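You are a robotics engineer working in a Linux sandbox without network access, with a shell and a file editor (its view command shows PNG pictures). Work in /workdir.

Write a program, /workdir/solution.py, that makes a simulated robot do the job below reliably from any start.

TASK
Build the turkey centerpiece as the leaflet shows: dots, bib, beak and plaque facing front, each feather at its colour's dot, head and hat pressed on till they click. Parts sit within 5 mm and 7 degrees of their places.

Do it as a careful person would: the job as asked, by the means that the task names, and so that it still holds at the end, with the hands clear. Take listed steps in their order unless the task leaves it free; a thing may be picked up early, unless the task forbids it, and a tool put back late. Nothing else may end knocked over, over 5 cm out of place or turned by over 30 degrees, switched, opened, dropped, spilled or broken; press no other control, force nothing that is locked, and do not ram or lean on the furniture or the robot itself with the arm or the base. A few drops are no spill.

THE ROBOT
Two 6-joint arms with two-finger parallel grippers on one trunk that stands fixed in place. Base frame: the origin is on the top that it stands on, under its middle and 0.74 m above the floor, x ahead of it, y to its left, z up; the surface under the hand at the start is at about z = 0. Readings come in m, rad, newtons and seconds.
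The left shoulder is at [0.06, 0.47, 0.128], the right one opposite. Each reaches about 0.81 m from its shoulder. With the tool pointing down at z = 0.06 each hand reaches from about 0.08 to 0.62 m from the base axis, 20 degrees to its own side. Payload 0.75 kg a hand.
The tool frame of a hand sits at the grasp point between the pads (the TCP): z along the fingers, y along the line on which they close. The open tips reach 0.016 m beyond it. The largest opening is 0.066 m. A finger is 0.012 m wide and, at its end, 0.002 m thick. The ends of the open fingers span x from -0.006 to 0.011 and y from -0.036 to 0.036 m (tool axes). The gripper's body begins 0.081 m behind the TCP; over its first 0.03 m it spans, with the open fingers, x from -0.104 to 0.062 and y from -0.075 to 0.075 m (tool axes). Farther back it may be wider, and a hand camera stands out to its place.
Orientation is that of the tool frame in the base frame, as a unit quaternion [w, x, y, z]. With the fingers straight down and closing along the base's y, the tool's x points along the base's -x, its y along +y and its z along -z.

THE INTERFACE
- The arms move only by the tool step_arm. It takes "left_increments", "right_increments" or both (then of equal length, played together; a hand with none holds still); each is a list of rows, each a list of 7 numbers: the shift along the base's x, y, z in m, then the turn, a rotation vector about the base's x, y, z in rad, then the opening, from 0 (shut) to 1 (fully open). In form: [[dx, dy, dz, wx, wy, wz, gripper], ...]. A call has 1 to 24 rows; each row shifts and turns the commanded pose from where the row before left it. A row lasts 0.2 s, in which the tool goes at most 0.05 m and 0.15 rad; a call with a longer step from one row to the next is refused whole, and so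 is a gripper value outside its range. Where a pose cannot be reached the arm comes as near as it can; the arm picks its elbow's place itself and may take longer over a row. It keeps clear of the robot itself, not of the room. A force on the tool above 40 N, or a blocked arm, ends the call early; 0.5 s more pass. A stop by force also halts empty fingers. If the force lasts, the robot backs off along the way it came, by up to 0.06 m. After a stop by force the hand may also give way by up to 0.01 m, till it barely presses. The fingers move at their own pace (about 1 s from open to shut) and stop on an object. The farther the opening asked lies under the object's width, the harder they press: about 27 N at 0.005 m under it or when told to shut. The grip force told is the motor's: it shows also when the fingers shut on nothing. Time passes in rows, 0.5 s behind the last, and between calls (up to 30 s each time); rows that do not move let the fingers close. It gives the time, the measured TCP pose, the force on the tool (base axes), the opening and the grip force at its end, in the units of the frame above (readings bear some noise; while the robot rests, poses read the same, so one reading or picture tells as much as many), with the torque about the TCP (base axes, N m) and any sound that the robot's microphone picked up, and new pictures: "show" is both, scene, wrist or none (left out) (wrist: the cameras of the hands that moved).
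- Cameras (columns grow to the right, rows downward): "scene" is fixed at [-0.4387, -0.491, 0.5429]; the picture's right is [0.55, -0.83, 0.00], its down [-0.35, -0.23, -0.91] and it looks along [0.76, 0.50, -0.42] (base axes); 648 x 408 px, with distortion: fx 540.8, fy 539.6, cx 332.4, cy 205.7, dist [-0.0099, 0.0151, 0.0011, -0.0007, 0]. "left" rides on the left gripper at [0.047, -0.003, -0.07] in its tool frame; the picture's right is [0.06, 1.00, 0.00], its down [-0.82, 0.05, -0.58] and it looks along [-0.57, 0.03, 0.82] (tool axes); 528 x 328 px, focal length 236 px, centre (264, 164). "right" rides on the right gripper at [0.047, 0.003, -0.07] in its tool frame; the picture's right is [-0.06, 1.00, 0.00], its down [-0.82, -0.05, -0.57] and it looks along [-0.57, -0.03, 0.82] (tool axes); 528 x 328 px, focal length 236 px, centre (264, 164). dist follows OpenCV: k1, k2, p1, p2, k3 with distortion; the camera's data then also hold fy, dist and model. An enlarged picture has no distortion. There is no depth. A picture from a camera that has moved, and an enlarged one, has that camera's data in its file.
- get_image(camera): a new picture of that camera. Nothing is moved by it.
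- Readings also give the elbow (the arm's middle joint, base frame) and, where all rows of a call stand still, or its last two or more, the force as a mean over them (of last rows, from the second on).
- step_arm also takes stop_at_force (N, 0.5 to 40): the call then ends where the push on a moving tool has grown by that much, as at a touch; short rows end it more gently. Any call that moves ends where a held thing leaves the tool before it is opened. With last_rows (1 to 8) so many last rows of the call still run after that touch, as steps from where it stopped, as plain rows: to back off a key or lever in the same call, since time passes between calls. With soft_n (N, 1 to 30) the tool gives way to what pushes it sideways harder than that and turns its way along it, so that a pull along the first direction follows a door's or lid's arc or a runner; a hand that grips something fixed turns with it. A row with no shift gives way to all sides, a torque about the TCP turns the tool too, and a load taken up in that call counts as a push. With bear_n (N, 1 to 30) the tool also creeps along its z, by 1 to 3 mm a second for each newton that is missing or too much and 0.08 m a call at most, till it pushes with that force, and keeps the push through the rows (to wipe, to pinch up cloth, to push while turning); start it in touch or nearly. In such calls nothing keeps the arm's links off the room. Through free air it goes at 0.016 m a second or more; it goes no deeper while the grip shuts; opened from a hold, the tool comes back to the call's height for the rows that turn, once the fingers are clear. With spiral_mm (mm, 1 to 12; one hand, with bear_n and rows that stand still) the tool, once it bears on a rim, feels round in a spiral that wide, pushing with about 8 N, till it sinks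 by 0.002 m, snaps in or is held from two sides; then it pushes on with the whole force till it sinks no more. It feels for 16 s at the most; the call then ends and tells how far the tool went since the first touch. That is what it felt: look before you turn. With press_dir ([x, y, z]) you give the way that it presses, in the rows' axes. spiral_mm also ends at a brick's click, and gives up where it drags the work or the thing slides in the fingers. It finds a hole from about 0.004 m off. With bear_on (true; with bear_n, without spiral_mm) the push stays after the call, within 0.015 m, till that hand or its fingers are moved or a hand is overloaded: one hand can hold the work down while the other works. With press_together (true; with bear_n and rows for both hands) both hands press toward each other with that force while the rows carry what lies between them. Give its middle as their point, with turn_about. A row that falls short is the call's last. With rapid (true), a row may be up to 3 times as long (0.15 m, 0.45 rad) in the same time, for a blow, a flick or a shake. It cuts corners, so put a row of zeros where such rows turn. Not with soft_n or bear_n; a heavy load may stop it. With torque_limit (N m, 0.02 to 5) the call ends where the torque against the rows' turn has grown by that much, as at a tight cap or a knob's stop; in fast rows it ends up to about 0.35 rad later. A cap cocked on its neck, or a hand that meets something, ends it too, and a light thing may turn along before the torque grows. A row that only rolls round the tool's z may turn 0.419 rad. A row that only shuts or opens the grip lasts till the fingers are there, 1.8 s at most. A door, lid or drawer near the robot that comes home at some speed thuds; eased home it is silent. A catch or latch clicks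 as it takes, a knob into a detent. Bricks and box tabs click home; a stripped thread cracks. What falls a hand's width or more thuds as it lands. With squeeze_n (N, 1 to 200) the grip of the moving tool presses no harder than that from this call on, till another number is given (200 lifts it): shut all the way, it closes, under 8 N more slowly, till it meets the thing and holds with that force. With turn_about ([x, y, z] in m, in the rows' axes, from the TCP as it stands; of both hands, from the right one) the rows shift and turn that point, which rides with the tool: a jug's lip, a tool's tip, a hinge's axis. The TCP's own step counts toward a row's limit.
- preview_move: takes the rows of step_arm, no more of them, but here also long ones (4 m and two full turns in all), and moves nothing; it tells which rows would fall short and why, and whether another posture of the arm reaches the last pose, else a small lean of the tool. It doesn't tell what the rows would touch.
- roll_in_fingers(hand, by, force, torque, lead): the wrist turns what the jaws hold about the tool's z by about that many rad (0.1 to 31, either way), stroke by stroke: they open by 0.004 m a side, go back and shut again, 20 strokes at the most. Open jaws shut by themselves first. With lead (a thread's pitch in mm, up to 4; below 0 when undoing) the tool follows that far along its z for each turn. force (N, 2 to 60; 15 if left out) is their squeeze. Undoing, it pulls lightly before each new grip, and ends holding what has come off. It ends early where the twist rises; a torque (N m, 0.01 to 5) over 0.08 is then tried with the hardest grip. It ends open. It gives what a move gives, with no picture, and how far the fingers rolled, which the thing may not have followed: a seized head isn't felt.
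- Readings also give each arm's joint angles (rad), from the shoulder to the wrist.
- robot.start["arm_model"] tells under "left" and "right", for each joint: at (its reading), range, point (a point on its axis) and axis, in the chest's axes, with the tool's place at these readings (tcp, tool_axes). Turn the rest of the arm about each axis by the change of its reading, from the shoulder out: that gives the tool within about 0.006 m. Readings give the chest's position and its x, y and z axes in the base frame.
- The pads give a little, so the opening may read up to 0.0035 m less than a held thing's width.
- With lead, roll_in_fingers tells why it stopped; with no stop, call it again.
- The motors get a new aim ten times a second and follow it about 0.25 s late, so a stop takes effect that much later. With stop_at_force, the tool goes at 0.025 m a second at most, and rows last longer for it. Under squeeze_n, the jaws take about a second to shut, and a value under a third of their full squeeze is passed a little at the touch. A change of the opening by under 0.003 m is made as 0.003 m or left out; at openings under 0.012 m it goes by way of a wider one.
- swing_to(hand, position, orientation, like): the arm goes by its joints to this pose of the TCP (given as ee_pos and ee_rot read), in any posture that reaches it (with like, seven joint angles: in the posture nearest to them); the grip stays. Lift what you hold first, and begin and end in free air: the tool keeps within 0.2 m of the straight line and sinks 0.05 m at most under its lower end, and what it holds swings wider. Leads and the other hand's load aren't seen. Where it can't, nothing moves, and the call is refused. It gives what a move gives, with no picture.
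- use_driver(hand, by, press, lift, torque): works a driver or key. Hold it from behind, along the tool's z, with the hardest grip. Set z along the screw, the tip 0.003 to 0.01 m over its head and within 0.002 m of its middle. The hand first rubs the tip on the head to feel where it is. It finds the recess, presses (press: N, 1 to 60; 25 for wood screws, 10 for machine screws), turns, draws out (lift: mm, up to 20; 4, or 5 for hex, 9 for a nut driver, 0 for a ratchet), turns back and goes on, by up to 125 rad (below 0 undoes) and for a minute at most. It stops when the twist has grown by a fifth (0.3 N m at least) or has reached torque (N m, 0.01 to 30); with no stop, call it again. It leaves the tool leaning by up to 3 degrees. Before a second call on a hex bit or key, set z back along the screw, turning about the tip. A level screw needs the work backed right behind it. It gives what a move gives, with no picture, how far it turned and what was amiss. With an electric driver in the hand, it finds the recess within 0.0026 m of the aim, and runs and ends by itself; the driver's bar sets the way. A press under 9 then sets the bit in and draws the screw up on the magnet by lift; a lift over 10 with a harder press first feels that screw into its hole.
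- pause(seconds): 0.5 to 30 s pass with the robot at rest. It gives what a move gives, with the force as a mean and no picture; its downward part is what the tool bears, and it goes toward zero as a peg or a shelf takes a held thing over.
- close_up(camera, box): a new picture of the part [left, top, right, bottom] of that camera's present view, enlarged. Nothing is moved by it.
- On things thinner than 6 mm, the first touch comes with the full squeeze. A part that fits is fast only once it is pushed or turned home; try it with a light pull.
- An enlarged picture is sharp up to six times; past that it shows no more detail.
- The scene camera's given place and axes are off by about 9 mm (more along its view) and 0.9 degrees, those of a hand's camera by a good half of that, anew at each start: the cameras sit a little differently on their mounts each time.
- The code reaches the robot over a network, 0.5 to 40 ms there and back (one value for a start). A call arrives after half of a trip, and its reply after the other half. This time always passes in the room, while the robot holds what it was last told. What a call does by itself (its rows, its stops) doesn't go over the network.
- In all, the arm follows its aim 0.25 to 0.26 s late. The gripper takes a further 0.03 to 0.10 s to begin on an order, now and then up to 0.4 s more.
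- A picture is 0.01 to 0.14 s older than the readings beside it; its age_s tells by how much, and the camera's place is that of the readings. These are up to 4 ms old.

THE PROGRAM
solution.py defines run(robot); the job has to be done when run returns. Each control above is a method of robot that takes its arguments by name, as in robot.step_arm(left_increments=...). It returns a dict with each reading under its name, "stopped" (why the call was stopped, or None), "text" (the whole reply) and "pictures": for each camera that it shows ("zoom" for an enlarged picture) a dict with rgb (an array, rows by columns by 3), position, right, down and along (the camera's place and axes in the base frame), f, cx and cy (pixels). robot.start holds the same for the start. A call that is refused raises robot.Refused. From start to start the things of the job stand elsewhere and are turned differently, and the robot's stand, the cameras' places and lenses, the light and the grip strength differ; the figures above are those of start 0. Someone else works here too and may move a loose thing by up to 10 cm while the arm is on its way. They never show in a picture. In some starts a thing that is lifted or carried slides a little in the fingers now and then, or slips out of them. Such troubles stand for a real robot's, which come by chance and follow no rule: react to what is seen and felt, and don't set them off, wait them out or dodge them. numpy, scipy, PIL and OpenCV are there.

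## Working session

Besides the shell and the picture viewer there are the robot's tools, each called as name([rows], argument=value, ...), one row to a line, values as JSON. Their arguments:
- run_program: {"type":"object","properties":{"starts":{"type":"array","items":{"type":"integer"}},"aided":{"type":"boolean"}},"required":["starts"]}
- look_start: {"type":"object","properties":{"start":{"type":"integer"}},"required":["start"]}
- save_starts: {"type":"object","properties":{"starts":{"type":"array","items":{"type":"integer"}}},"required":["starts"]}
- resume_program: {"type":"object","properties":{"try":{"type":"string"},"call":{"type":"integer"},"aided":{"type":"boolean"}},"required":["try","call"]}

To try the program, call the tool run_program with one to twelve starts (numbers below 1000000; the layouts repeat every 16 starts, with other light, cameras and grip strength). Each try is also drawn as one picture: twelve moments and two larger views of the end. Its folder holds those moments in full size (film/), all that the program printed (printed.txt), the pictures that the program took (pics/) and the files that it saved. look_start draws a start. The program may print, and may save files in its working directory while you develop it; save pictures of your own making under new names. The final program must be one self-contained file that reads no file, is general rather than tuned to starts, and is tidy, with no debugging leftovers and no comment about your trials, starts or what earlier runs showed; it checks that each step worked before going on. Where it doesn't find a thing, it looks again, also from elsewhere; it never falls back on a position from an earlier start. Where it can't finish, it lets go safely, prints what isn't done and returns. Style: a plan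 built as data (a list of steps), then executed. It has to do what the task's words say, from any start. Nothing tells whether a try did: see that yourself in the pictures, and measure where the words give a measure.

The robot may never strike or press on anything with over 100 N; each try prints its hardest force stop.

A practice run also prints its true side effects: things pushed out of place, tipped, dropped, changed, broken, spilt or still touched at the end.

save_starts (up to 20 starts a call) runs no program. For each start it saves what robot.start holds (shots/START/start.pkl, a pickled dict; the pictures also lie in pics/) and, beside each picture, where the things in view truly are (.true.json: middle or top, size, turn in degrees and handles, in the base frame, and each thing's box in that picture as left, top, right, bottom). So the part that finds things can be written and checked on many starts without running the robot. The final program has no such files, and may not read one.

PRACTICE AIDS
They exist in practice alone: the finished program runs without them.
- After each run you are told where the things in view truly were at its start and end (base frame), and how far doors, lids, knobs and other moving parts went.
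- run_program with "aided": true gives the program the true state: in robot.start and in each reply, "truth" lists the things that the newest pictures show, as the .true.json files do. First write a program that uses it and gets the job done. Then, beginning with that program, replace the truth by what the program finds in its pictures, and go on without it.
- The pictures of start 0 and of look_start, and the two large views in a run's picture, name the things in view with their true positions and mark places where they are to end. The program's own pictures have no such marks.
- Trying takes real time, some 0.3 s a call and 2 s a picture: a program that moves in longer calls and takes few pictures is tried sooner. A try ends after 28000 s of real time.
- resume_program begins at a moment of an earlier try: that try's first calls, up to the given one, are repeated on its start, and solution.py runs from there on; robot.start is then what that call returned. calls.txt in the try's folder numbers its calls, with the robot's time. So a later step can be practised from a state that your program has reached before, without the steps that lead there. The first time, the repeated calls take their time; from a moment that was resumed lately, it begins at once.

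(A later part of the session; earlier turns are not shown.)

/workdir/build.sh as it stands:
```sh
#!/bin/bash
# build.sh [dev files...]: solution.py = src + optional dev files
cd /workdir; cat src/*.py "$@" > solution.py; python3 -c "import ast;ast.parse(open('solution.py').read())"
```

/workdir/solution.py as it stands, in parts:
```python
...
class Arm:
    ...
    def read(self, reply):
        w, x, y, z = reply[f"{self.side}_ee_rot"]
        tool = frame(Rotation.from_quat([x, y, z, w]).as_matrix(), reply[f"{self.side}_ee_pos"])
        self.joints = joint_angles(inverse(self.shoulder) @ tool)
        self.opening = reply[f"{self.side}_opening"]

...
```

run_program(starts=[126,8,0,11], aided=true)

```text
start 126: the program ran to its end; ended at 1060 s after 478 calls; force stops 0; side effects: none; picture: runs/045_start126/film.png
truly, at the start (base frame, m): turkey plinth middle [0.242, 0.034, 0.016], turned 35.0 degrees; tail fan middle [0.469, -0.286, 0.041], turned -80.0 degrees; purple feather middle [0.423, 0.352, 0.066], turned -82.0 degrees; red feather middle [0.338, 0.309, 0.066], turned -82.0 degrees; orange feather middle [0.321, 0.432, 0.066], turned -82.0 degrees; yellow feather middle [0.432, 0.291, 0.066], turned -82.0 degrees; green feather middle [0.347, 0.248, 0.066], turned -82.0 degrees; teal feather middle [0.414, 0.414, 0.066], turned -82.0 degrees; pink feather middle [0.33, 0.37, 0.066], turned -82.0 degrees; turkey body middle [0.465, 0.097, 0.045], turned 55.0 degrees; thanks plaque middle [0.253, -0.287, 0.018], turned -117.0 degrees; turkey head middle [0.347, -0.186, 0.021], turned -80.0 degrees; pilgrim hat middle [0.407, -0.357, 0.014], turned -84.0 degrees; feather holder middle [0.379, 0.346, 0.013], turned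 -82.0 degrees; turkey leaflet middle [0.682, 0.333, 0.133], turned -84.0 degrees
truly, at the end (base frame, m): turkey plinth middle [0.312, 0.048, 0.016], turned 31.0 degrees; tail fan middle [0.284, 0.096, 0.062], turned 31.0 degrees; purple feather middle [0.423, 0.352, 0.066], turned -82.0 degrees; red feather middle [0.338, 0.309, 0.066], turned -82.0 degrees; orange feather middle [0.321, 0.432, 0.066], turned -82.0 degrees; yellow feather middle [0.285, 0.097, 0.141], turned 31.0 degrees; green feather middle [0.347, 0.248, 0.066], turned -82.0 degrees; teal feather middle [0.414, 0.414, 0.066], turned -82.0 degrees; pink feather middle [0.33, 0.37, 0.066], turned -82.0 degrees; turkey body middle [0.49, -0.014, 0.045], turned 59.0 degrees; thanks plaque middle [0.253, -0.287, 0.018], turned -117.0 degrees; turkey head middle [0.347, -0.186, 0.021], turned -80.0 degrees; pilgrim hat middle [0.407, -0.357, 0.014], turned -84.0 degrees; feather holder middle [0.379, 0.346, 0.013], turned -82.0 degrees
 lost fan -> plinth [284.  97.  62.] fan [284, 96, 62] y30.0 t0 1 calls
 lost yellow feather -> fan [288.  95. 142.] yellow [285, 97, 141] y31.0 t1 5 calls
 lost green feather -> holder [351. 248.  66.] green [347, 248, 66] y-82.0 t0 21 calls
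 lost plaque -> None [ 254. -287.   18.] plaque [253, -287, 18] y-117.0 t0 39 calls
 lost body -> None [469. 101.  46.] body [465, 97, 45] y55.0 t0 55 calls
toppled body [489, -12, 45] y57.0 t0
  found tilt 0 body [489, -12, 45] y57.0 t0
  held body [488, -13, 74] y57.0 t0 believed yaw 57
Setback at 'topple': the left arm cannot reach that far.
Setback at 'topple': the left arm cannot reach that far.
Setback at 'topple': the left arm cannot reach that far.
Setback at 'topple': the left arm cannot reach that far.
Setback at 'topple': the left arm cannot reach that far.
Setback at 'topple': the left arm cannot reach that far.
Not done: topple; right; back; body; lose body; plaque; lose plaque

start 8: the program ran to its end; ended at 1591 s after 719 calls; force stops 0; side effects: none; picture: runs/045_start8/film.png
truly, at the start (base frame, m): turkey plinth middle [0.262, 0.149, 0.016], turned 2.0 degrees; tail fan middle [0.365, -0.26, 0.041], turned -80.0 degrees; purple feather middle [0.396, 0.469, 0.066], turned -61.0 degrees; red feather middle [0.332, 0.398, 0.066], turned -61.0 degrees; orange feather middle [0.272, 0.507, 0.066], turned -61.0 degrees; yellow feather middle [0.425, 0.414, 0.066], turned -61.0 degrees; green feather middle [0.362, 0.344, 0.066], turned -61.0 degrees; teal feather middle [0.366, 0.523, 0.066], turned -61.0 degrees; pink feather middle [0.302, 0.452, 0.066], turned -61.0 degrees; turkey body middle [0.49, -0.011, 0.045], turned -4.0 degrees; thanks plaque middle [0.178, -0.153, 0.018], turned -54.0 degrees; turkey head middle [0.267, -0.194, 0.021], turned -114.0 degrees; pilgrim hat middle [0.165, -0.368, 0.014], turned -115.0 degrees; feather holder middle [0.356, 0.447, 0.013], turned -61.0 degrees; turkey leaflet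 middle [0.626, 0.44, 0.133], turned -78.0 degrees
truly, at the end (base frame, m): turkey plinth middle [0.314, 0.048, 0.016], turned 31.0 degrees; tail fan middle [0.286, 0.096, 0.062], turned 31.0 degrees; purple feather middle [0.395, 0.469, 0.066], turned -61.0 degrees; red feather middle [0.331, 0.398, 0.066], turned -61.0 degrees; orange feather middle [0.272, 0.507, 0.066], turned -61.0 degrees; yellow feather middle [0.288, 0.097, 0.14], turned 31.0 degrees; green feather middle [0.361, 0.344, 0.066], turned -61.0 degrees; teal feather middle [0.365, 0.523, 0.066], turned -61.0 degrees; pink feather middle [0.301, 0.452, 0.066], turned -61.0 degrees; turkey body middle [0.315, 0.046, 0.066], turned 30.0 degrees; thanks plaque middle [0.344, -0.003, 0.039], turned 31.0 degrees; turkey head middle [0.267, -0.194, 0.021], turned -114.0 degrees; pilgrim hat middle [0.165, -0.368, 0.014], turned -115.0 degrees; feather holder middle [0.356, 0.447, 0.013], turned -61.0 degrees; turkey leaflet middle [0.626, 0.44, 0.133], turned -78.0 degrees
 lost fan -> plinth [287.  97.  62.] fan [287, 97, 62] y31.0 t0 5 calls
 lost yellow feather -> fan [289.  95. 142.] yellow [288, 97, 141] y31.0 t1 5 calls
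 lost green feather -> holder [360. 344.  67.] green [361, 344, 66] y-61.0 t0 22 calls
 lost plaque -> None [ 176. -153.   18.] plaque [178, -153, 18] y-54.0 t0 48 calls
 lost body -> None [490.  -9.  46.] body [490, -11, 45] y-4.0 t0 46 calls
toppled body [514, 67, 25] y-14.0 t98
  found tilt 98 body [514, 67, 25] y-14.0 t98
  held body [501, 96, 72] y179.0 t0 believed yaw 179
toppled body [494, -68, 29] y73.0 t77
  found tilt 78 body [494, -68, 29] y73.0 t77
  held body [476, -44, 72] y161.0 t1 believed yaw 161
 lost body -> plinth [315.  48.  67.] body [315, 47, 66] y30.0 t0 6 calls
 lost plaque -> plinth [343.  -4.  40.] plaque [344, -3, 39] y31.0 t0 6 calls
The turkey is built.

start 0: the program ran to its end; ended at 1541 s after 725 calls; force stops 0; side effects: none; picture: runs/045_start0/film.png
truly, at the start (base frame, m): turkey plinth middle [0.206, 0.073, 0.016], turned 35.0 degrees; tail fan middle [0.428, -0.274, 0.041], turned -85.0 degrees; purple feather middle [0.451, 0.388, 0.066], turned -106.0 degrees; red feather middle [0.356, 0.384, 0.066], turned -106.0 degrees; orange feather middle [0.391, 0.503, 0.066], turned -106.0 degrees; yellow feather middle [0.434, 0.329, 0.066], turned -106.0 degrees; green feather middle [0.339, 0.324, 0.066], turned -106.0 degrees; teal feather middle [0.469, 0.448, 0.066], turned -106.0 degrees; pink feather middle [0.373, 0.443, 0.066], turned -106.0 degrees; turkey body middle [0.488, -0.025, 0.045], turned -89.0 degrees; thanks plaque middle [0.203, -0.305, 0.018], turned 108.0 degrees; turkey head middle [0.321, -0.241, 0.021], turned -143.0 degrees; pilgrim hat middle [0.455, -0.403, 0.014], turned 169.0 degrees; feather holder middle [0.408, 0.401, 0.013], turned -106.0 degrees; turkey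 leaflet middle [0.682, 0.276, 0.133], turned -99.0 degrees
truly, at the end (base frame, m): turkey plinth middle [0.306, 0.048, 0.016], turned 31.0 degrees; tail fan middle [0.277, 0.096, 0.062], turned 31.0 degrees; purple feather middle [0.451, 0.388, 0.066], turned -106.0 degrees; red feather middle [0.356, 0.384, 0.066], turned -106.0 degrees; orange feather middle [0.391, 0.503, 0.066], turned -106.0 degrees; yellow feather middle [0.279, 0.097, 0.14], turned 31.0 degrees; green feather middle [0.338, 0.324, 0.066], turned -106.0 degrees; teal feather middle [0.468, 0.448, 0.066], turned -106.0 degrees; pink feather middle [0.373, 0.443, 0.066], turned -106.0 degrees; turkey body middle [0.307, 0.046, 0.066], turned 31.0 degrees; thanks plaque middle [0.337, -0.004, 0.039], turned 31.0 degrees; turkey head middle [0.321, -0.241, 0.021], turned -143.0 degrees; pilgrim hat middle [0.455, -0.403, 0.014], turned 169.0 degrees; feather holder middle [0.408, 0.401, 0.013], turned -106.0 degrees
 lost fan -> plinth [280.  94.  62.] fan [278, 98, 62] y31.0 t0 2 calls
 lost yellow feather -> fan [285.  93. 142.] yellow [279, 100, 141] y31.0 t3 5 calls
 lost green feather -> holder [346. 320.  66.] green [338, 324, 66] y-106.0 t0 21 calls
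 lost plaque -> None [ 204. -308.   18.] plaque [203, -305, 18] y108.0 t0 39 calls
 lost body -> None [491. -29.  46.] body [488, -25, 45] y-89.0 t0 46 calls
Setback at 'topple': the right arm cannot reach that far.
Setback at 'topple': the right arm cannot reach that far.
toppled body [439, -67, 26] y-71.0 t77
  found tilt 86 body [439, -67, 26] y-71.0 t77
  held body [502, -84, 74] y-128.0 t0 believed yaw -128
Setback at 'topple': the right arm was stopped: stopped in row 15 (right hand): the held thing left the tool; the commanded pose is now the measured one.
toppled body [351, -91, 24] y-170.0 t97
  found tilt 98 body [351, -91, 24] y-170.0 t97
  held body [335, -97, 76] y-87.0 t0 believed yaw -88
 lost body -> plinth [310.  44.  67.] body [308, 48, 66] y31.0 t0 6 calls
 lost plaque -> plinth [340.  -8.  40.] plaque [337, -4, 39] y31.0 t0 6 calls
The turkey is built.

start 11: the program ran to its end; ended at 878 s after 405 calls; force stops 0; side effects: none; picture: runs/045_start11/film.png
truly, at the start (base frame, m): turkey plinth middle [0.385, 0.011, 0.016], turned -77.0 degrees; tail fan middle [0.503, -0.245, 0.041], turned -59.0 degrees; purple feather middle [0.344, 0.302, 0.066], turned -72.0 degrees; red feather middle [0.269, 0.244, 0.066], turned -72.0 degrees; orange feather middle [0.23, 0.362, 0.066], turned -72.0 degrees; yellow feather middle [0.364, 0.243, 0.066], turned -72.0 degrees; green feather middle [0.288, 0.185, 0.066], turned -72.0 degrees; teal feather middle [0.325, 0.361, 0.066], turned -72.0 degrees; pink feather middle [0.249, 0.303, 0.066], turned -72.0 degrees; turkey body middle [0.302, -0.232, 0.045], turned 175.0 degrees; thanks plaque middle [0.175, -0.262, 0.018], turned -77.0 degrees; pilgrim hat middle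 [0.399, -0.365, 0.014], turned 63.0 degrees; feather holder middle [0.302, 0.288, 0.013], turned -72.0 degrees; turkey leaflet middle [0.659, 0.281, 0.133], turned -88.0 degrees
truly, at the end (base frame, m): turkey plinth middle [0.277, 0.035, 0.016], turned 26.0 degrees; tail fan middle [0.252, 0.086, 0.062], turned 26.0 degrees; purple feather middle [0.344, 0.302, 0.066], turned -72.0 degrees; red feather middle [0.269, 0.244, 0.066], turned -72.0 degrees; orange feather middle [0.23, 0.362, 0.066], turned -72.0 degrees; yellow feather middle [0.251, 0.085, 0.141], turned 26.0 degrees; green feather middle [0.288, 0.185, 0.066], turned -72.0 degrees; teal feather middle [0.325, 0.361, 0.066], turned -72.0 degrees; pink feather middle [0.249, 0.303, 0.066], turned -72.0 degrees; turkey body middle [0.471, 0.007, 0.045], turned 153.0 degrees; thanks plaque middle [0.175, -0.262, 0.018], turned -77.0 degrees; turkey head middle [0.262, -0.351, 0.021], turned -50.0 degrees; pilgrim hat middle [0.399, -0.365, 0.014], turned 63.0 degrees; feather holder middle [0.302, 0.288, 0.013], turned -72.0 degrees
 lost fan -> plinth [258.  83.  62.] fan [252, 86, 62] y26.0 t0 5 calls
 lost yellow feather -> fan [259.  79. 142.] yellow [251, 85, 141] y26.0 t1 5 calls
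 lost green feather -> holder [292. 182.  67.] green [288, 185, 66] y-72.0 t0 21 calls
 lost plaque -> None [ 179. -265.   18.] plaque [175, -262, 18] y-77.0 t0 40 calls
 lost body -> None [ 305. -235.   46.] body [302, -232, 45] y175.0 t0 42 calls
Setback at 'topple': the right arm cannot reach that far.
Setback at 'topple': the right arm cannot reach that far.
Setback at 'topple': the right arm cannot reach that far.
Setback at 'topple': the right arm cannot reach that far.
Setback at 'topple': the right arm cannot reach that far.
Setback at 'topple': the right arm cannot reach that far.
Not done: topple; right; back; topple; right; back; body; lose body; plaque; lose plaque
```

```bash
cd /workdir && ./build.sh && wc -l solution.py && awk 'length>120{print FILENAME": "FNR": "length}' src/*.py; python3 - <<'E'
import ast,re,collections
src=open('/workdir/solution.py').read();tree=ast.parse(src)
used=collections.Counter(n.id for n in ast.walk(tree) if isinstance(n,ast.Name) and isinstance(n.ctx,ast.Load))
attrs=collections.Counter(n.attr for n in ast.walk(tree) if isinstance(n,ast.Attribute) and isinstance(n.ctx,ast.Load))
for n in tree.body:
    names=[]
    if isinstance(n,(ast.FunctionDef,ast.ClassDef)): names=[n.name]
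    elif isinstance(n,ast.Assign): names=[x.id for t in n.targets for x in ast.walk(t) if isinstance(x,ast.Name)]
    elif isinstance(n,(ast.Import,ast.ImportFrom)): names=[a.asname or a.name for a in n.names]
    for k in names:
        if not used[k] and k!='run': print('unused',k)
    if isinstance(n,ast.ClassDef):
        for m in n.body:
            if isinstance(m,ast.FunctionDef) and not m.name.startswith('__') and not attrs[m.name]: print('unused method',n.name,m.name)
for f in ast.walk(tree):
    if isinstance(f,ast.FunctionDef):
        st={n.id for n in ast.walk(f) if isinstance(n,ast.Name) and isinstance(n.ctx,ast.Store)}|{a.arg for a in f.args.args}
        ld={n.id for n in ast.walk(f) if isinstance(n,ast.Name) and isinstance(n.ctx,ast.Load)}
        for k in st-ld-{'_','self'}: print('unused local',f.name,k)
import builtins
defined={n.id for n in ast.walk(tree) if isinstance(n,ast.Name) and isinstance(n.ctx,ast.Store)}|{n.name for n in ast.walk(tree) if isinstance(n,(ast.FunctionDef,ast.ClassDef,ast.ExceptHandler))}|{a.arg for n in ast.walk(tree) if isinstance(n,ast.arguments) for a in n.args+n.kwonlyargs+[x for x in(n.vararg,n.kwarg) if x]}|{a.asname or a.name for n in ast.walk(tree) if isinstance(n,(ast.Import,ast.ImportFrom)) for a in n.names}|set(dir(builtins))
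print('undefined',set(used)-defined)
print([l for l in src.splitlines() if re.search(r'open\(|pickle|truth|DEV|\btrial |start \d|\brun \d',l)])
E
```

```text
2460 solution.py
undefined set()
[]
```

```bash
cd /workdir && grep -n "SETBACK\|fallen?\|set down\|felt" runs/045_start0/dev.txt | cut -c1-190 | tail -30; grep -c . runs/045_start8/dev.txt; grep -n "took body" runs/045_start8/dev.txt runs/045_start0/dev.txt | cut -c1-120
```

```text
54:[267] !! SETBACK in examine : the green feather is gone from its place
61:[285] !! SETBACK in examine : the plaque is gone from its place
70:[328] !! SETBACK in examine : the body is gone from its place
72:[332]  fallen? [0.31 0.04] False body [488, -25, 45] y-89.0 t0
79:[367] !! SETBACK in do : the right arm cannot reach that far
80:[370] !! SETBACK in do : the right arm cannot reach that far
83:[388]  fallen? [ 0.5  -0.04] True body [439, -67, 26] y-71.0 t77
88:[422]    felt 5.0 [-8.2, -4.5, -1.5] body [469, -62, 47] y-146.0 t1
90:[432]  set down [ 0.47 -0.07]
95:[467]    felt 2.0 [-2.4, -2.9, -0.6] body [500, -85, 48] y-128.0 t1
96:[470]  set down [ 0.5  -0.09]
103:[507]    felt -0.0 [1.2, 2.0, 0.0] body [502, -84, 46] y-127.0 t0
104:[510]  set down [ 0.5  -0.09]
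109:[520] !! SETBACK in do : the right arm was stopped: stopped in row 15 (right hand): the held thing left the tool; the commanded pose is now the measured one
112:[534]  fallen? [ 0.5  -0.01] False body [351, -91, 24] y-170.0 t97
114:[571]  fallen? [ 0.35 -0.07] True body [351, -91, 24] y-170.0 t97
119:[608]    felt 0.9 [-1.5, 1.4, -0.2] body [335, -99, 46] y-87.0 t0
121:[614]  set down [ 0.34 -0.1 ]
128:[644]    felt -0.5 [-0.8, 0.5, -0.5] body [335, -96, 46] y-87.0 t1
129:[647]  set down [ 0.34 -0.1 ]
156
runs/045_start8/dev.txt:76:[382]  took body left lean 30 op 51.1
runs/045_start8/dev.txt:83:[413]  took body left lean 60 op 52.5
runs/045_start8/dev.txt:90:[454]  took body left lean 30 op 48.6
runs/045_start8/dev.txt:99:[489]  took body left lean 30 op 49.0
runs/045_start8/dev.txt:106:[522]  took body right lean 30 op 48.6
runs/045_start8/dev.txt:113:[564]  took body left lean 30 op 48.6
runs/045_start8/dev.txt:122:[606]  took body right lean 20 op 50.0
runs/045_start8/dev.txt:128:[647]  took body left lean 30 op 49.0
runs/045_start0/dev.txt:77:[365]  took body right lean 20 op 52.4
runs/045_start0/dev.txt:86:[399]  took body right lean 60 op 54.1
runs/045_start0/dev.txt:93:[442]  took body right lean 10 op 50.0
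runs/045_start0/dev.txt:99:[481]  took body right lean 30 op 53.7
runs/045_start0/dev.txt:108:[518]  took body right lean 20 op 51.0
runs/045_start0/dev.txt:117:[582]  took body right lean 50 op 53.7
runs/045_start0/dev.txt:124:[622]  took body right lean 20 op 54.1
runs/045_start0/dev.txt:133:[654]  took body right lean 20 op 54.1
```

run_program(starts=[1010,1011,1012,1013,1014,1015,1016,1017,1018,1019,1020,1021])

```text
start 1010: the program ran to its end; ended at 1521 s after 679 calls; force stops 0; side effects: none; picture: runs/046_start1010/film.png
truly, at the start (base frame, m): turkey plinth middle [0.262, -0.075, 0.016], turned 177.0 degrees; tail fan middle [0.376, -0.269, 0.041], turned -85.0 degrees; purple feather middle [0.371, 0.201, 0.066], turned -118.0 degrees; red feather middle [0.277, 0.216, 0.066], turned -118.0 degrees; orange feather middle [0.336, 0.325, 0.066], turned -118.0 degrees; yellow feather middle [0.341, 0.146, 0.066], turned -118.0 degrees; green feather middle [0.247, 0.162, 0.066], turned -118.0 degrees; teal feather middle [0.4, 0.255, 0.066], turned -118.0 degrees; pink feather middle [0.306, 0.271, 0.066], turned -118.0 degrees; turkey body middle [0.524, -0.294, 0.045], turned 156.0 degrees; thanks plaque middle [0.163, -0.338, 0.018], turned -75.0 degrees; turkey head middle [0.265, -0.228, 0.021], turned -22.0 degrees; pilgrim hat middle [0.268, -0.367, 0.014], turned 84.0 degrees; feather holder middle [0.331, 0.222, 0.013], turned -118.0 degrees; turkey leaflet middle [0.621, 0.215, 0.133], turned -88.0 degrees
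truly, at the end (base frame, m): turkey plinth middle [0.228, -0.026, 0.016], turned 22.0 degrees; tail fan middle [0.207, 0.026, 0.062], turned 22.0 degrees; purple feather middle [0.123, -0.008, 0.087], turned -158.0 degrees; red feather middle [0.144, 0.001, 0.115], turned 22.0 degrees; orange feather middle [0.172, 0.012, 0.133], turned -158.0 degrees; yellow feather middle [0.209, 0.027, 0.14], turned 22.0 degrees; green feather middle [0.242, 0.04, 0.133], turned -158.0 degrees; teal feather middle [0.271, 0.051, 0.115], turned 22.0 degrees; pink feather middle [0.292, 0.059, 0.087], turned 22.0 degrees; turkey body middle [0.229, -0.028, 0.066], turned 22.0 degrees; thanks plaque middle [0.25, -0.081, 0.039], turned 22.0 degrees; turkey head middle [0.231, -0.032, 0.126], turned 21.0 degrees; pilgrim hat middle [0.229, -0.028, 0.154], turned 76.0 degrees; yellow tempera bottle middle [0.685, -0.5, 0.071], turned 0.0 degrees
Setback at 'set the hat on': the hat is not where it was.
The turkey is built.

start 1011: the program ran to its end; ended at 1487 s after 689 calls; force stops 0; side effects: none; picture: runs/046_start1011/film.png
truly, at the start (base frame, m): turkey plinth middle [0.385, -0.014, 0.016], turned -147.0 degrees; tail fan middle [0.484, -0.274, 0.041], turned -53.0 degrees; purple feather middle [0.335, 0.385, 0.066], turned -88.0 degrees; red feather middle [0.246, 0.351, 0.066], turned -88.0 degrees; orange feather middle [0.242, 0.475, 0.066], turned -88.0 degrees; yellow feather middle [0.337, 0.323, 0.066], turned -88.0 degrees; green feather middle [0.248, 0.289, 0.066], turned -88.0 degrees; teal feather middle [0.333, 0.447, 0.066], turned -88.0 degrees; pink feather middle [0.244, 0.413, 0.066], turned -88.0 degrees; turkey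 body middle [0.127, 0.042, 0.045], turned 53.0 degrees; thanks plaque middle [0.224, -0.174, 0.018], turned -85.0 degrees; turkey head middle [0.27, -0.331, 0.021], turned -95.0 degrees; pilgrim hat middle [0.383, -0.369, 0.014], turned -119.0 degrees; feather holder middle [0.29, 0.384, 0.013], turned -88.0 degrees; turkey leaflet middle [0.537, 0.367, 0.133], turned -90.0 degrees; yellow tempera bottle middle [0.735, -0.4, 0.071], turned 0.0 degrees
truly, at the end (base frame, m): turkey plinth middle [0.309, 0.048, 0.016], turned 25.0 degrees; tail fan middle [0.286, 0.099, 0.062], turned 25.0 degrees; purple feather middle [0.204, 0.06, 0.087], turned 25.0 degrees; red feather middle [0.224, 0.07, 0.115], turned -155.0 degrees; orange feather middle [0.251, 0.085, 0.134], turned 25.0 degrees; yellow feather middle [0.288, 0.1, 0.14], turned 25.0 degrees; green feather middle [0.32, 0.115, 0.133], turned 25.0 degrees; teal feather middle [0.348, 0.127, 0.115], turned 25.0 degrees; pink feather middle [0.368, 0.138, 0.087], turned -155.0 degrees; turkey body middle [0.31, 0.047, 0.066], turned 25.0 degrees; thanks plaque middle [0.334, -0.006, 0.039], turned 25.0 degrees; turkey head middle [0.312, 0.042, 0.126], turned 25.0 degrees; pilgrim hat middle [0.31, 0.047, 0.154], turned -12.0 degrees; turkey leaflet middle [0.537, 0.367, 0.133], turned -90.0 degrees; feather holder middle [0.29, 0.384, 0.013], turned -88.0 degrees
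Setback at 'stand the plaque in the plinth': the right arm was stopped: stopped in row 7 (right hand): the held thing left the tool; the commanded pose is now the measured one.
The turkey is built.

start 1012: the program ran to its end; ended at 1435 s after 653 calls; force stops 0; side effects: none; picture: runs/046_start1012/film.png
truly, at the start (base frame, m): turkey plinth middle [0.335, 0.112, 0.016], turned 172.0 degrees; tail fan middle [0.481, -0.148, 0.041], turned -102.0 degrees; purple feather middle [0.39, 0.432, 0.066], turned -54.0 degrees; red feather middle [0.335, 0.354, 0.066], turned -54.0 degrees; orange feather middle [0.262, 0.454, 0.066], turned -54.0 degrees; yellow feather middle [0.426, 0.382, 0.066], turned -54.0 degrees; green feather middle [0.371, 0.304, 0.066], turned -54.0 degrees; teal feather middle [0.353, 0.482, 0.066], turned -54.0 degrees; pink feather middle [0.298, 0.404, 0.066], turned -54.0 degrees; thanks plaque middle [0.18, -0.232, 0.018], turned -70.0 degrees; turkey head middle [0.416, -0.259, 0.021], turned -114.0 degrees; pilgrim hat middle [0.385, -0.401, 0.014], turned 175.0 degrees; feather holder middle [0.353, 0.405, 0.013], turned -54.0 degrees; turkey leaflet middle [0.646, 0.317, 0.133], turned -92.0 degrees
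truly, at the end (base frame, m): turkey plinth middle [0.312, 0.051, 0.016], turned 38.0 degrees; tail fan middle [0.277, 0.095, 0.062], turned 38.0 degrees; purple feather middle [0.205, 0.039, 0.087], turned -142.0 degrees; red feather middle [0.223, 0.053, 0.115], turned -142.0 degrees; orange feather middle [0.247, 0.072, 0.133], turned -142.0 degrees; yellow feather middle [0.279, 0.096, 0.14], turned 38.0 degrees; green feather middle [0.306, 0.118, 0.133], turned 38.0 degrees; teal feather middle [0.33, 0.138, 0.115], turned 38.0 degrees; pink feather middle [0.348, 0.151, 0.087], turned 38.0 degrees; turkey body middle [0.313, 0.049, 0.066], turned 38.0 degrees; thanks plaque middle [0.349, 0.004, 0.039], turned 38.0 degrees; turkey head middle [0.316, 0.046, 0.127], turned 38.0 degrees; pilgrim hat middle [0.313, 0.049, 0.155], turned 165.0 degrees; feather holder middle [0.353, 0.406, 0.013], turned -54.0 degrees; turkey leaflet middle [0.646, 0.317, 0.133], turned -92.0 degrees
The turkey is built.

start 1013: the program ran to its end; ended at 1374 s after 618 calls; force stops 0; side effects: none; picture: runs/046_start1013/film.png
truly, at the start (base frame, m): turkey plinth middle [0.275, 0.09, 0.016], turned 163.0 degrees; tail fan middle [0.472, -0.252, 0.041], turned -112.0 degrees; purple feather middle [0.374, 0.336, 0.066], turned -99.0 degrees; red feather middle [0.281, 0.32, 0.066], turned -99.0 degrees; orange feather middle [0.3, 0.442, 0.066], turned -99.0 degrees; yellow feather middle [0.365, 0.275, 0.066], turned -99.0 degrees; green feather middle [0.271, 0.258, 0.066], turned -99.0 degrees; teal feather middle [0.384, 0.397, 0.066], turned -99.0 degrees; pink feather middle [0.291, 0.381, 0.066], turned -99.0 degrees; turkey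 body middle [0.101, -0.091, 0.045], turned 137.0 degrees; thanks plaque middle [0.279, -0.153, 0.018], turned -86.0 degrees; turkey head middle [0.336, -0.214, 0.021], turned -87.0 degrees; pilgrim hat middle [0.435, -0.417, 0.014], turned 27.0 degrees; feather holder middle [0.33, 0.343, 0.013], turned -99.0 degrees; turkey leaflet middle [0.664, 0.428, 0.133], turned -93.0 degrees
truly, at the end (base frame, m): turkey plinth middle [0.317, 0.051, 0.016], turned 38.0 degrees; tail fan middle [0.282, 0.095, 0.062], turned 38.0 degrees; purple feather middle [0.21, 0.04, 0.087], turned 38.0 degrees; red feather middle [0.228, 0.053, 0.115], turned -142.0 degrees; orange feather middle [0.252, 0.072, 0.133], turned -142.0 degrees; yellow feather middle [0.284, 0.097, 0.14], turned 38.0 degrees; green feather middle [0.312, 0.118, 0.133], turned 38.0 degrees; teal feather middle [0.336, 0.137, 0.115], turned 38.0 degrees; pink feather middle [0.353, 0.151, 0.087], turned 38.0 degrees; turkey body middle [0.318, 0.05, 0.066], turned 38.0 degrees; thanks plaque middle [0.353, 0.003, 0.039], turned 38.0 degrees; turkey head middle [0.321, 0.046, 0.126], turned 37.0 degrees; pilgrim hat middle [0.318, 0.05, 0.154], turned -110.0 degrees; feather holder middle [0.33, 0.343, 0.013], turned -99.0 degrees; turkey leaflet middle [0.664, 0.428, 0.133], turned -93.0 degrees
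The turkey is built.

start 1014: the program ran to its end; ended at 1457 s after 641 calls; force stops 0; side effects: none; picture: runs/046_start1014/film.png
truly, at the start (base frame, m): turkey plinth middle [0.232, -0.06, 0.016], turned 77.0 degrees; tail fan middle [0.467, -0.275, 0.041], turned -121.0 degrees; red feather middle [0.202, 0.185, 0.066], turned -79.0 degrees; orange feather middle [0.178, 0.306, 0.066], turned -79.0 degrees; yellow feather middle [0.296, 0.171, 0.066], turned -79.0 degrees; green feather middle [0.214, 0.124, 0.066], turned -79.0 degrees; teal feather middle [0.272, 0.293, 0.066], turned -79.0 degrees; pink feather middle [0.19, 0.246, 0.066], turned -79.0 degrees; turkey body middle [0.067, -0.124, 0.045], turned 23.0 degrees; thanks plaque middle [0.195, -0.292, 0.018], turned -79.0 degrees; turkey head middle [0.275, -0.402, 0.021], turned -108.0 degrees; pilgrim hat middle [0.392, -0.414, 0.014], turned -21.0 degrees; feather holder middle [0.24, 0.224, 0.013], turned -79.0 degrees; turkey leaflet middle [0.548, 0.352, 0.133], turned -82.0 degrees
truly, at the end (base frame, m): turkey plinth middle [0.233, 0.007, 0.016], turned 11.0 degrees; tail fan middle [0.222, 0.062, 0.062], turned 12.0 degrees; purple feather middle [0.133, 0.044, 0.087], turned -168.0 degrees; red feather middle [0.155, 0.048, 0.115], turned -168.0 degrees; orange feather middle [0.185, 0.054, 0.133], turned 12.0 degrees; yellow feather middle [0.224, 0.062, 0.14], turned 12.0 degrees; green feather middle [0.259, 0.07, 0.133], turned 12.0 degrees; teal feather middle [0.289, 0.076, 0.115], turned 12.0 degrees; pink feather middle [0.311, 0.081, 0.087], turned 12.0 degrees; turkey body middle [0.234, 0.006, 0.066], turned 11.0 degrees; thanks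 plaque middle [0.245, -0.051, 0.039], turned 11.0 degrees; turkey head middle [0.235, 0.001, 0.126], turned 11.0 degrees; pilgrim hat middle [0.234, 0.006, 0.154], turned -166.0 degrees; turkey leaflet middle [0.548, 0.352, 0.133], turned -82.0 degrees
Setback at 'turn the plinth to where both hands reach it': the plinth is not where it was.
The turkey is built.

start 1015: the program ran to its end; ended at 1478 s after 678 calls; force stops 0; side effects: none; picture: runs/046_start1015/film.png
truly, at the start (base frame, m): turkey plinth middle [0.359, 0.048, 0.016], turned 80.0 degrees; tail fan middle [0.485, -0.281, 0.041], turned -57.0 degrees; purple feather middle [0.326, 0.332, 0.066], turned -87.0 degrees; red feather middle [0.238, 0.296, 0.066], turned -87.0 degrees; orange feather middle [0.233, 0.414, 0.066], turned -87.0 degrees; yellow feather middle [0.329, 0.27, 0.066], turned -87.0 degrees; green feather middle [0.241, 0.234, 0.066], turned -87.0 degrees; teal feather middle [0.322, 0.394, 0.066], turned -87.0 degrees; pink feather middle [0.234, 0.357, 0.066], turned -87.0 degrees; turkey body middle [0.436, -0.131, 0.045], turned -143.0 degrees; thanks plaque middle [0.097, -0.174, 0.018], turned -94.0 degrees; turkey head middle [0.395, -0.252, 0.021], turned -8.0 degrees; feather holder middle [0.281, 0.329, 0.013], turned -87.0 degrees; yellow tempera bottle middle [0.685, -0.45, 0.071], turned 0.0 degrees; brown tempera bottle middle [0.705, -0.54, 0.071], turned 0.0 degrees; turkey leaflet middle [0.62, 0.316, 0.133], turned -88.0 degrees
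truly, at the end (base frame, m): turkey plinth middle [0.314, 0.05, 0.016], turned 35.0 degrees; tail fan middle [0.282, 0.095, 0.062], turned 35.0 degrees; purple feather middle [0.208, 0.042, 0.087], turned -145.0 degrees; red feather middle [0.226, 0.055, 0.115], turned -145.0 degrees; orange feather middle [0.251, 0.073, 0.133], turned -145.0 degrees; yellow feather middle [0.284, 0.096, 0.14], turned 35.0 degrees; green feather middle [0.312, 0.117, 0.133], turned 35.0 degrees; teal feather middle [0.338, 0.134, 0.115], turned 35.0 degrees; pink feather middle [0.356, 0.148, 0.087], turned 35.0 degrees; turkey body middle [0.316, 0.048, 0.066], turned 36.0 degrees; thanks plaque middle [0.349, 0.002, 0.039], turned 35.0 degrees; turkey head middle [0.318, 0.044, 0.126], turned 36.0 degrees; pilgrim hat middle [0.316, 0.048, 0.154], turned -170.0 degrees; feather holder middle [0.28, 0.329, 0.013], turned -87.0 degrees; turkey leaflet middle [0.62, 0.316, 0.133], turned -88.0 degrees; yellow tempera bottle middle [0.685, -0.45, 0.071], turned 0.0 degrees
Setback at 'turn the plinth to where both hands reach it': the plinth is not where it was.
Setback at 'stand the fan in the plinth': the right arm was stopped: stopped in row 8 (right hand): the held thing left the tool; the commanded pose is now the measured one.
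The turkey is built.

start 1016: the program ran to its end; ended at 1370 s after 611 calls; force stops 0; side effects: none; picture: runs/046_start1016/film.png
truly, at the start (base frame, m): turkey plinth middle [0.262, 0.149, 0.016], turned 2.0 degrees; tail fan middle [0.365, -0.26, 0.041], turned -80.0 degrees; purple feather middle [0.396, 0.469, 0.066], turned -61.0 degrees; red feather middle [0.332, 0.398, 0.066], turned -61.0 degrees; orange feather middle [0.272, 0.507, 0.066], turned -61.0 degrees; yellow feather middle [0.425, 0.414, 0.066], turned -61.0 degrees; green feather middle [0.362, 0.344, 0.066], turned -61.0 degrees; teal feather middle [0.366, 0.523, 0.066], turned -61.0 degrees; pink feather middle [0.302, 0.452, 0.066], turned -61.0 degrees; turkey body middle [0.49, -0.011, 0.045], turned -4.0 degrees; thanks plaque middle [0.178, -0.153, 0.018], turned -54.0 degrees; turkey head middle [0.267, -0.194, 0.021], turned -114.0 degrees; pilgrim hat middle [0.165, -0.368, 0.014], turned -115.0 degrees; feather holder middle [0.356, 0.447, 0.013], turned -61.0 degrees; turkey leaflet middle [0.626, 0.44, 0.133], turned -78.0 degrees
truly, at the end (base frame, m): turkey plinth middle [0.311, 0.045, 0.016], turned 30.0 degrees; tail fan middle [0.282, 0.094, 0.062], turned 30.0 degrees; purple feather middle [0.204, 0.048, 0.087], turned -150.0 degrees; red feather middle [0.223, 0.059, 0.115], turned -150.0 degrees; orange feather middle [0.25, 0.074, 0.133], turned 30.0 degrees; yellow feather middle [0.284, 0.095, 0.14], turned 30.0 degrees; green feather middle [0.315, 0.112, 0.133], turned 30.0 degrees; teal feather middle [0.341, 0.128, 0.115], turned 30.0 degrees; pink feather middle [0.361, 0.14, 0.087], turned 30.0 degrees; turkey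 body middle [0.312, 0.044, 0.066], turned 30.0 degrees; thanks plaque middle [0.341, -0.006, 0.039], turned 30.0 degrees; turkey head middle [0.314, 0.04, 0.127], turned 30.0 degrees; pilgrim hat middle [0.312, 0.044, 0.155], turned 86.0 degrees; feather holder middle [0.356, 0.447, 0.013], turned -61.0 degrees; turkey leaflet middle [0.626, 0.44, 0.133], turned -78.0 degrees
The turkey is built.

start 1017: the program ran to its end; ended at 1527 s after 682 calls; force stops 0; side effects: none; picture: runs/046_start1017/film.png
truly, at the start (base frame, m): turkey plinth middle [0.196, -0.021, 0.016], turned 152.0 degrees; tail fan middle [0.46, -0.201, 0.041], turned -126.0 degrees; purple feather middle [0.446, 0.264, 0.066], turned -87.0 degrees; red feather middle [0.358, 0.229, 0.066], turned -87.0 degrees; orange feather middle [0.352, 0.353, 0.066], turned -87.0 degrees; yellow feather middle [0.45, 0.202, 0.066], turned -87.0 degrees; green feather middle [0.361, 0.167, 0.066], turned -87.0 degrees; teal feather middle [0.443, 0.326, 0.066], turned -87.0 degrees; pink feather middle [0.355, 0.291, 0.066], turned -87.0 degrees; turkey body middle [0.192, -0.19, 0.045], turned -78.0 degrees; thanks plaque middle [0.084, -0.301, 0.018], turned -56.0 degrees; pilgrim hat middle [0.298, -0.354, 0.014], turned 129.0 degrees; feather holder middle [0.402, 0.262, 0.013], turned -87.0 degrees; turkey leaflet middle [0.618, 0.199, 0.133], turned -87.0 degrees
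truly, at the end (base frame, m): turkey plinth middle [0.253, 0.017, 0.016], turned 24.0 degrees; tail fan middle [0.23, 0.069, 0.062], turned 24.0 degrees; purple feather middle [0.147, 0.031, 0.087], turned -156.0 degrees; red feather middle [0.168, 0.04, 0.115], turned 24.0 degrees; orange feather middle [0.196, 0.053, 0.133], turned 24.0 degrees; yellow feather middle [0.232, 0.069, 0.14], turned 24.0 degrees; green feather middle [0.264, 0.084, 0.133], turned 24.0 degrees; teal feather middle [0.292, 0.097, 0.115], turned 24.0 degrees; pink feather middle [0.313, 0.106, 0.087], turned 24.0 degrees; turkey body middle [0.254, 0.016, 0.066], turned 24.0 degrees; thanks plaque middle [0.278, -0.037, 0.039], turned 24.0 degrees; turkey head middle [0.256, 0.012, 0.126], turned 24.0 degrees; pilgrim hat middle [0.254, 0.016, 0.154], turned -77.0 degrees; feather holder middle [0.401, 0.262, 0.013], turned -87.0 degrees; yellow tempera bottle middle [0.685, -0.45, 0.071], turned 0.0 degrees
The turkey is built.

start 1018: the program ran to its end; ended at 1370 s after 620 calls; force stops 0; side effects: none; picture: runs/046_start1018/film.png
truly, at the start (base frame, m): turkey plinth middle [0.299, -0.017, 0.016], turned 54.0 degrees; tail fan middle [0.505, -0.274, 0.041], turned -109.0 degrees; purple feather middle [0.271, 0.317, 0.066], turned -64.0 degrees; red feather middle [0.203, 0.25, 0.066], turned -64.0 degrees; yellow feather middle [0.298, 0.261, 0.066], turned -64.0 degrees; green feather middle [0.231, 0.194, 0.066], turned -64.0 degrees; teal feather middle [0.243, 0.373, 0.066], turned -64.0 degrees; pink feather middle [0.176, 0.305, 0.066], turned -64.0 degrees; turkey body middle [0.078, -0.308, 0.045], turned 72.0 degrees; thanks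 plaque middle [0.298, -0.366, 0.018], turned -82.0 degrees; turkey head middle [0.372, -0.34, 0.021], turned -174.0 degrees; pilgrim hat middle [0.346, -0.526, 0.014], turned -58.0 degrees; feather holder middle [0.23, 0.297, 0.013], turned -64.0 degrees; turkey leaflet middle [0.567, 0.354, 0.133], turned -87.0 degrees
truly, at the end (base frame, m): turkey plinth middle [0.304, 0.048, 0.016], turned 31.0 degrees; tail fan middle [0.274, 0.096, 0.062], turned 31.0 degrees; purple feather middle [0.196, 0.05, 0.087], turned -149.0 degrees; red feather middle [0.216, 0.061, 0.115], turned -149.0 degrees; orange feather middle [0.242, 0.077, 0.133], turned 31.0 degrees; yellow feather middle [0.276, 0.097, 0.14], turned 31.0 degrees; green feather middle [0.307, 0.115, 0.133], turned 31.0 degrees; teal feather middle [0.333, 0.132, 0.115], turned 31.0 degrees; pink feather middle [0.352, 0.143, 0.087], turned -149.0 degrees; turkey body middle [0.305, 0.046, 0.066], turned 31.0 degrees; thanks plaque middle [0.335, -0.003, 0.039], turned 31.0 degrees; turkey head middle [0.307, 0.042, 0.126], turned 31.0 degrees; pilgrim hat middle [0.305, 0.046, 0.154], turned -177.0 degrees; turkey leaflet middle [0.567, 0.354, 0.133], turned -87.0 degrees; feather holder middle [0.23, 0.298, 0.013], turned -64.0 degrees
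The turkey is built.

start 1019: the program ran to its end; ended at 1411 s after 635 calls; force stops 0; side effects: none; picture: runs/046_start1019/film.png
truly, at the start (base frame, m): turkey plinth middle [0.385, 0.011, 0.016], turned -77.0 degrees; tail fan middle [0.503, -0.245, 0.041], turned -59.0 degrees; purple feather middle [0.344, 0.302, 0.066], turned -72.0 degrees; red feather middle [0.269, 0.244, 0.066], turned -72.0 degrees; orange feather middle [0.23, 0.362, 0.066], turned -72.0 degrees; yellow feather middle [0.364, 0.243, 0.066], turned -72.0 degrees; green feather middle [0.288, 0.185, 0.066], turned -72.0 degrees; teal feather middle [0.325, 0.361, 0.066], turned -72.0 degrees; pink feather middle [0.249, 0.303, 0.066], turned -72.0 degrees; turkey body middle [0.302, -0.232, 0.045], turned 175.0 degrees; thanks plaque middle [0.175, -0.262, 0.018], turned -77.0 degrees; pilgrim hat middle [0.399, -0.365, 0.014], turned 63.0 degrees; feather holder middle [0.302, 0.288, 0.013], turned -72.0 degrees; turkey leaflet middle [0.659, 0.281, 0.133], turned -88.0 degrees
truly, at the end (base frame, m): turkey plinth middle [0.277, 0.036, 0.016], turned 25.0 degrees; tail fan middle [0.253, 0.087, 0.062], turned 25.0 degrees; purple feather middle [0.171, 0.049, 0.087], turned -155.0 degrees; red feather middle [0.191, 0.058, 0.115], turned -155.0 degrees; orange feather middle [0.219, 0.071, 0.133], turned 25.0 degrees; yellow feather middle [0.251, 0.086, 0.14], turned 25.0 degrees; green feather middle [0.287, 0.103, 0.133], turned 25.0 degrees; teal feather middle [0.315, 0.116, 0.115], turned 25.0 degrees; pink feather middle [0.335, 0.126, 0.087], turned 25.0 degrees; turkey body middle [0.278, 0.034, 0.066], turned 25.0 degrees;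 thanks plaque middle [0.303, -0.018, 0.039], turned 25.0 degrees; turkey head middle [0.28, 0.03, 0.126], turned 25.0 degrees; pilgrim hat middle [0.278, 0.034, 0.154], turned -56.0 degrees; feather holder middle [0.302, 0.288, 0.013], turned -72.0 degrees
Setback at 'stand the body in the plinth': there is no clear way for the left arm.
The turkey is built.

start 1020: the program ran to its end; ended at 1453 s after 685 calls; force stops 0; side effects: none; picture: runs/046_start1020/film.png
truly, at the start (base frame, m): turkey plinth middle [0.387, -0.028, 0.016], turned -103.0 degrees; tail fan middle [0.559, -0.243, 0.041], turned -93.0 degrees; purple feather middle [0.479, 0.301, 0.066], turned -83.0 degrees; red feather middle [0.393, 0.26, 0.066], turned -83.0 degrees; orange feather middle [0.379, 0.383, 0.066], turned -83.0 degrees; yellow feather middle [0.486, 0.239, 0.066], turned -83.0 degrees; green feather middle [0.4, 0.198, 0.066], turned -83.0 degrees; teal feather middle [0.472, 0.362, 0.066], turned -83.0 degrees; pink feather middle [0.386, 0.321, 0.066], turned -83.0 degrees; turkey body middle [0.246, -0.222, 0.045], turned -93.0 degrees; thanks plaque middle [0.147, -0.259, 0.018], turned -88.0 degrees; turkey head middle [0.389, -0.277, 0.021], turned -108.0 degrees; pilgrim hat middle [0.335, -0.494, 0.014], turned 51.0 degrees; feather holder middle [0.434, 0.296, 0.013], turned -83.0 degrees; turkey leaflet middle [0.668, 0.263, 0.133], turned -90.0 degrees
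truly, at the end (base frame, m): turkey plinth middle [0.312, 0.052, 0.016], turned 27.0 degrees; tail fan middle [0.287, 0.101, 0.062], turned 27.0 degrees; purple feather middle [0.206, 0.06, 0.087], turned 27.0 degrees; red feather middle [0.226, 0.07, 0.115], turned -153.0 degrees; orange feather middle [0.253, 0.084, 0.133], turned 27.0 degrees; yellow feather middle [0.289, 0.102, 0.14], turned 27.0 degrees; green feather middle [0.32, 0.118, 0.133], turned 27.0 degrees; teal feather middle [0.348, 0.132, 0.115], turned 27.0 degrees; pink feather middle [0.367, 0.143, 0.087], turned 27.0 degrees; turkey body middle [0.314, 0.05, 0.066], turned 27.0 degrees; thanks plaque middle [0.34, -0.001, 0.039], turned 27.0 degrees; turkey head middle [0.316, 0.046, 0.126], turned 27.0 degrees; pilgrim hat middle [0.314, 0.05, 0.154], turned 112.0 degrees; feather holder middle [0.434, 0.296, 0.013], turned -83.0 degrees
The turkey is built.

start 1021: the program ran to its end; ended at 1401 s after 637 calls; force stops 0; side effects: none; picture: runs/046_start1021/film.png
truly, at the start (base frame, m): turkey plinth middle [0.362, -0.168, 0.016], turned -7.0 degrees; tail fan middle [0.382, -0.379, 0.041], turned -93.0 degrees; purple feather middle [0.405, 0.208, 0.066], turned -93.0 degrees; red feather middle [0.313, 0.181, 0.066], turned -93.0 degrees; orange feather middle [0.319, 0.305, 0.066], turned -93.0 degrees; yellow feather middle [0.402, 0.146, 0.066], turned -93.0 degrees; green feather middle [0.31, 0.119, 0.066], turned -93.0 degrees; teal feather middle [0.408, 0.27, 0.066], turned -93.0 degrees; pink feather middle [0.316, 0.243, 0.066], turned -93.0 degrees; turkey body middle [0.231, -0.478, 0.045], turned -168.0 degrees; thanks plaque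 middle [0.187, -0.289, 0.018], turned -125.0 degrees; turkey head middle [0.249, -0.399, 0.021], turned -93.0 degrees; pilgrim hat middle [0.317, -0.503, 0.014], turned 31.0 degrees; turkey leaflet middle [0.59, 0.329, 0.133], turned -81.0 degrees; feather holder middle [0.36, 0.21, 0.013], turned -93.0 degrees
truly, at the end (base frame, m): turkey plinth middle [0.238, -0.031, 0.016], turned 19.0 degrees; tail fan middle [0.22, 0.021, 0.062], turned 19.0 degrees; purple feather middle [0.134, -0.007, 0.087], turned -161.0 degrees; red feather middle [0.155, 0.0, 0.115], turned -161.0 degrees; orange feather middle [0.184, 0.009, 0.133], turned -161.0 degrees; yellow feather middle [0.218, 0.02, 0.14], turned 19.0 degrees; green feather middle [0.256, 0.033, 0.133], turned 19.0 degrees; teal feather middle [0.285, 0.043, 0.115], turned 19.0 degrees; pink feather middle [0.306, 0.051, 0.087], turned 19.0 degrees; turkey body middle [0.239, -0.033, 0.066], turned 19.0 degrees; thanks plaque middle [0.258, -0.088, 0.039], turned 19.0 degrees; turkey head middle [0.24, -0.038, 0.126], turned 18.0 degrees; pilgrim hat middle [0.239, -0.033, 0.154], turned -150.0 degrees; turkey leaflet middle [0.59, 0.329, 0.133], turned -81.0 degrees; yellow tempera bottle middle [0.685, -0.5, 0.071], turned 0.0 degrees
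The turkey is built.
```

```bash
cd /workdir && cmp solution.py runs/046_start1010/solution.py && echo same && wc -l solution.py && ls runs | grep '^046' && ls runs/046_start1015
```

```text
same
2460 solution.py
046_start1010
046_start1011
046_start1012
046_start1013
046_start1014
046_start1015
046_start1016
046_start1017
046_start1018
046_start1019
046_start1020
046_start1021
calls.txt
film
film.png
pics
printed.txt
solution.py
```

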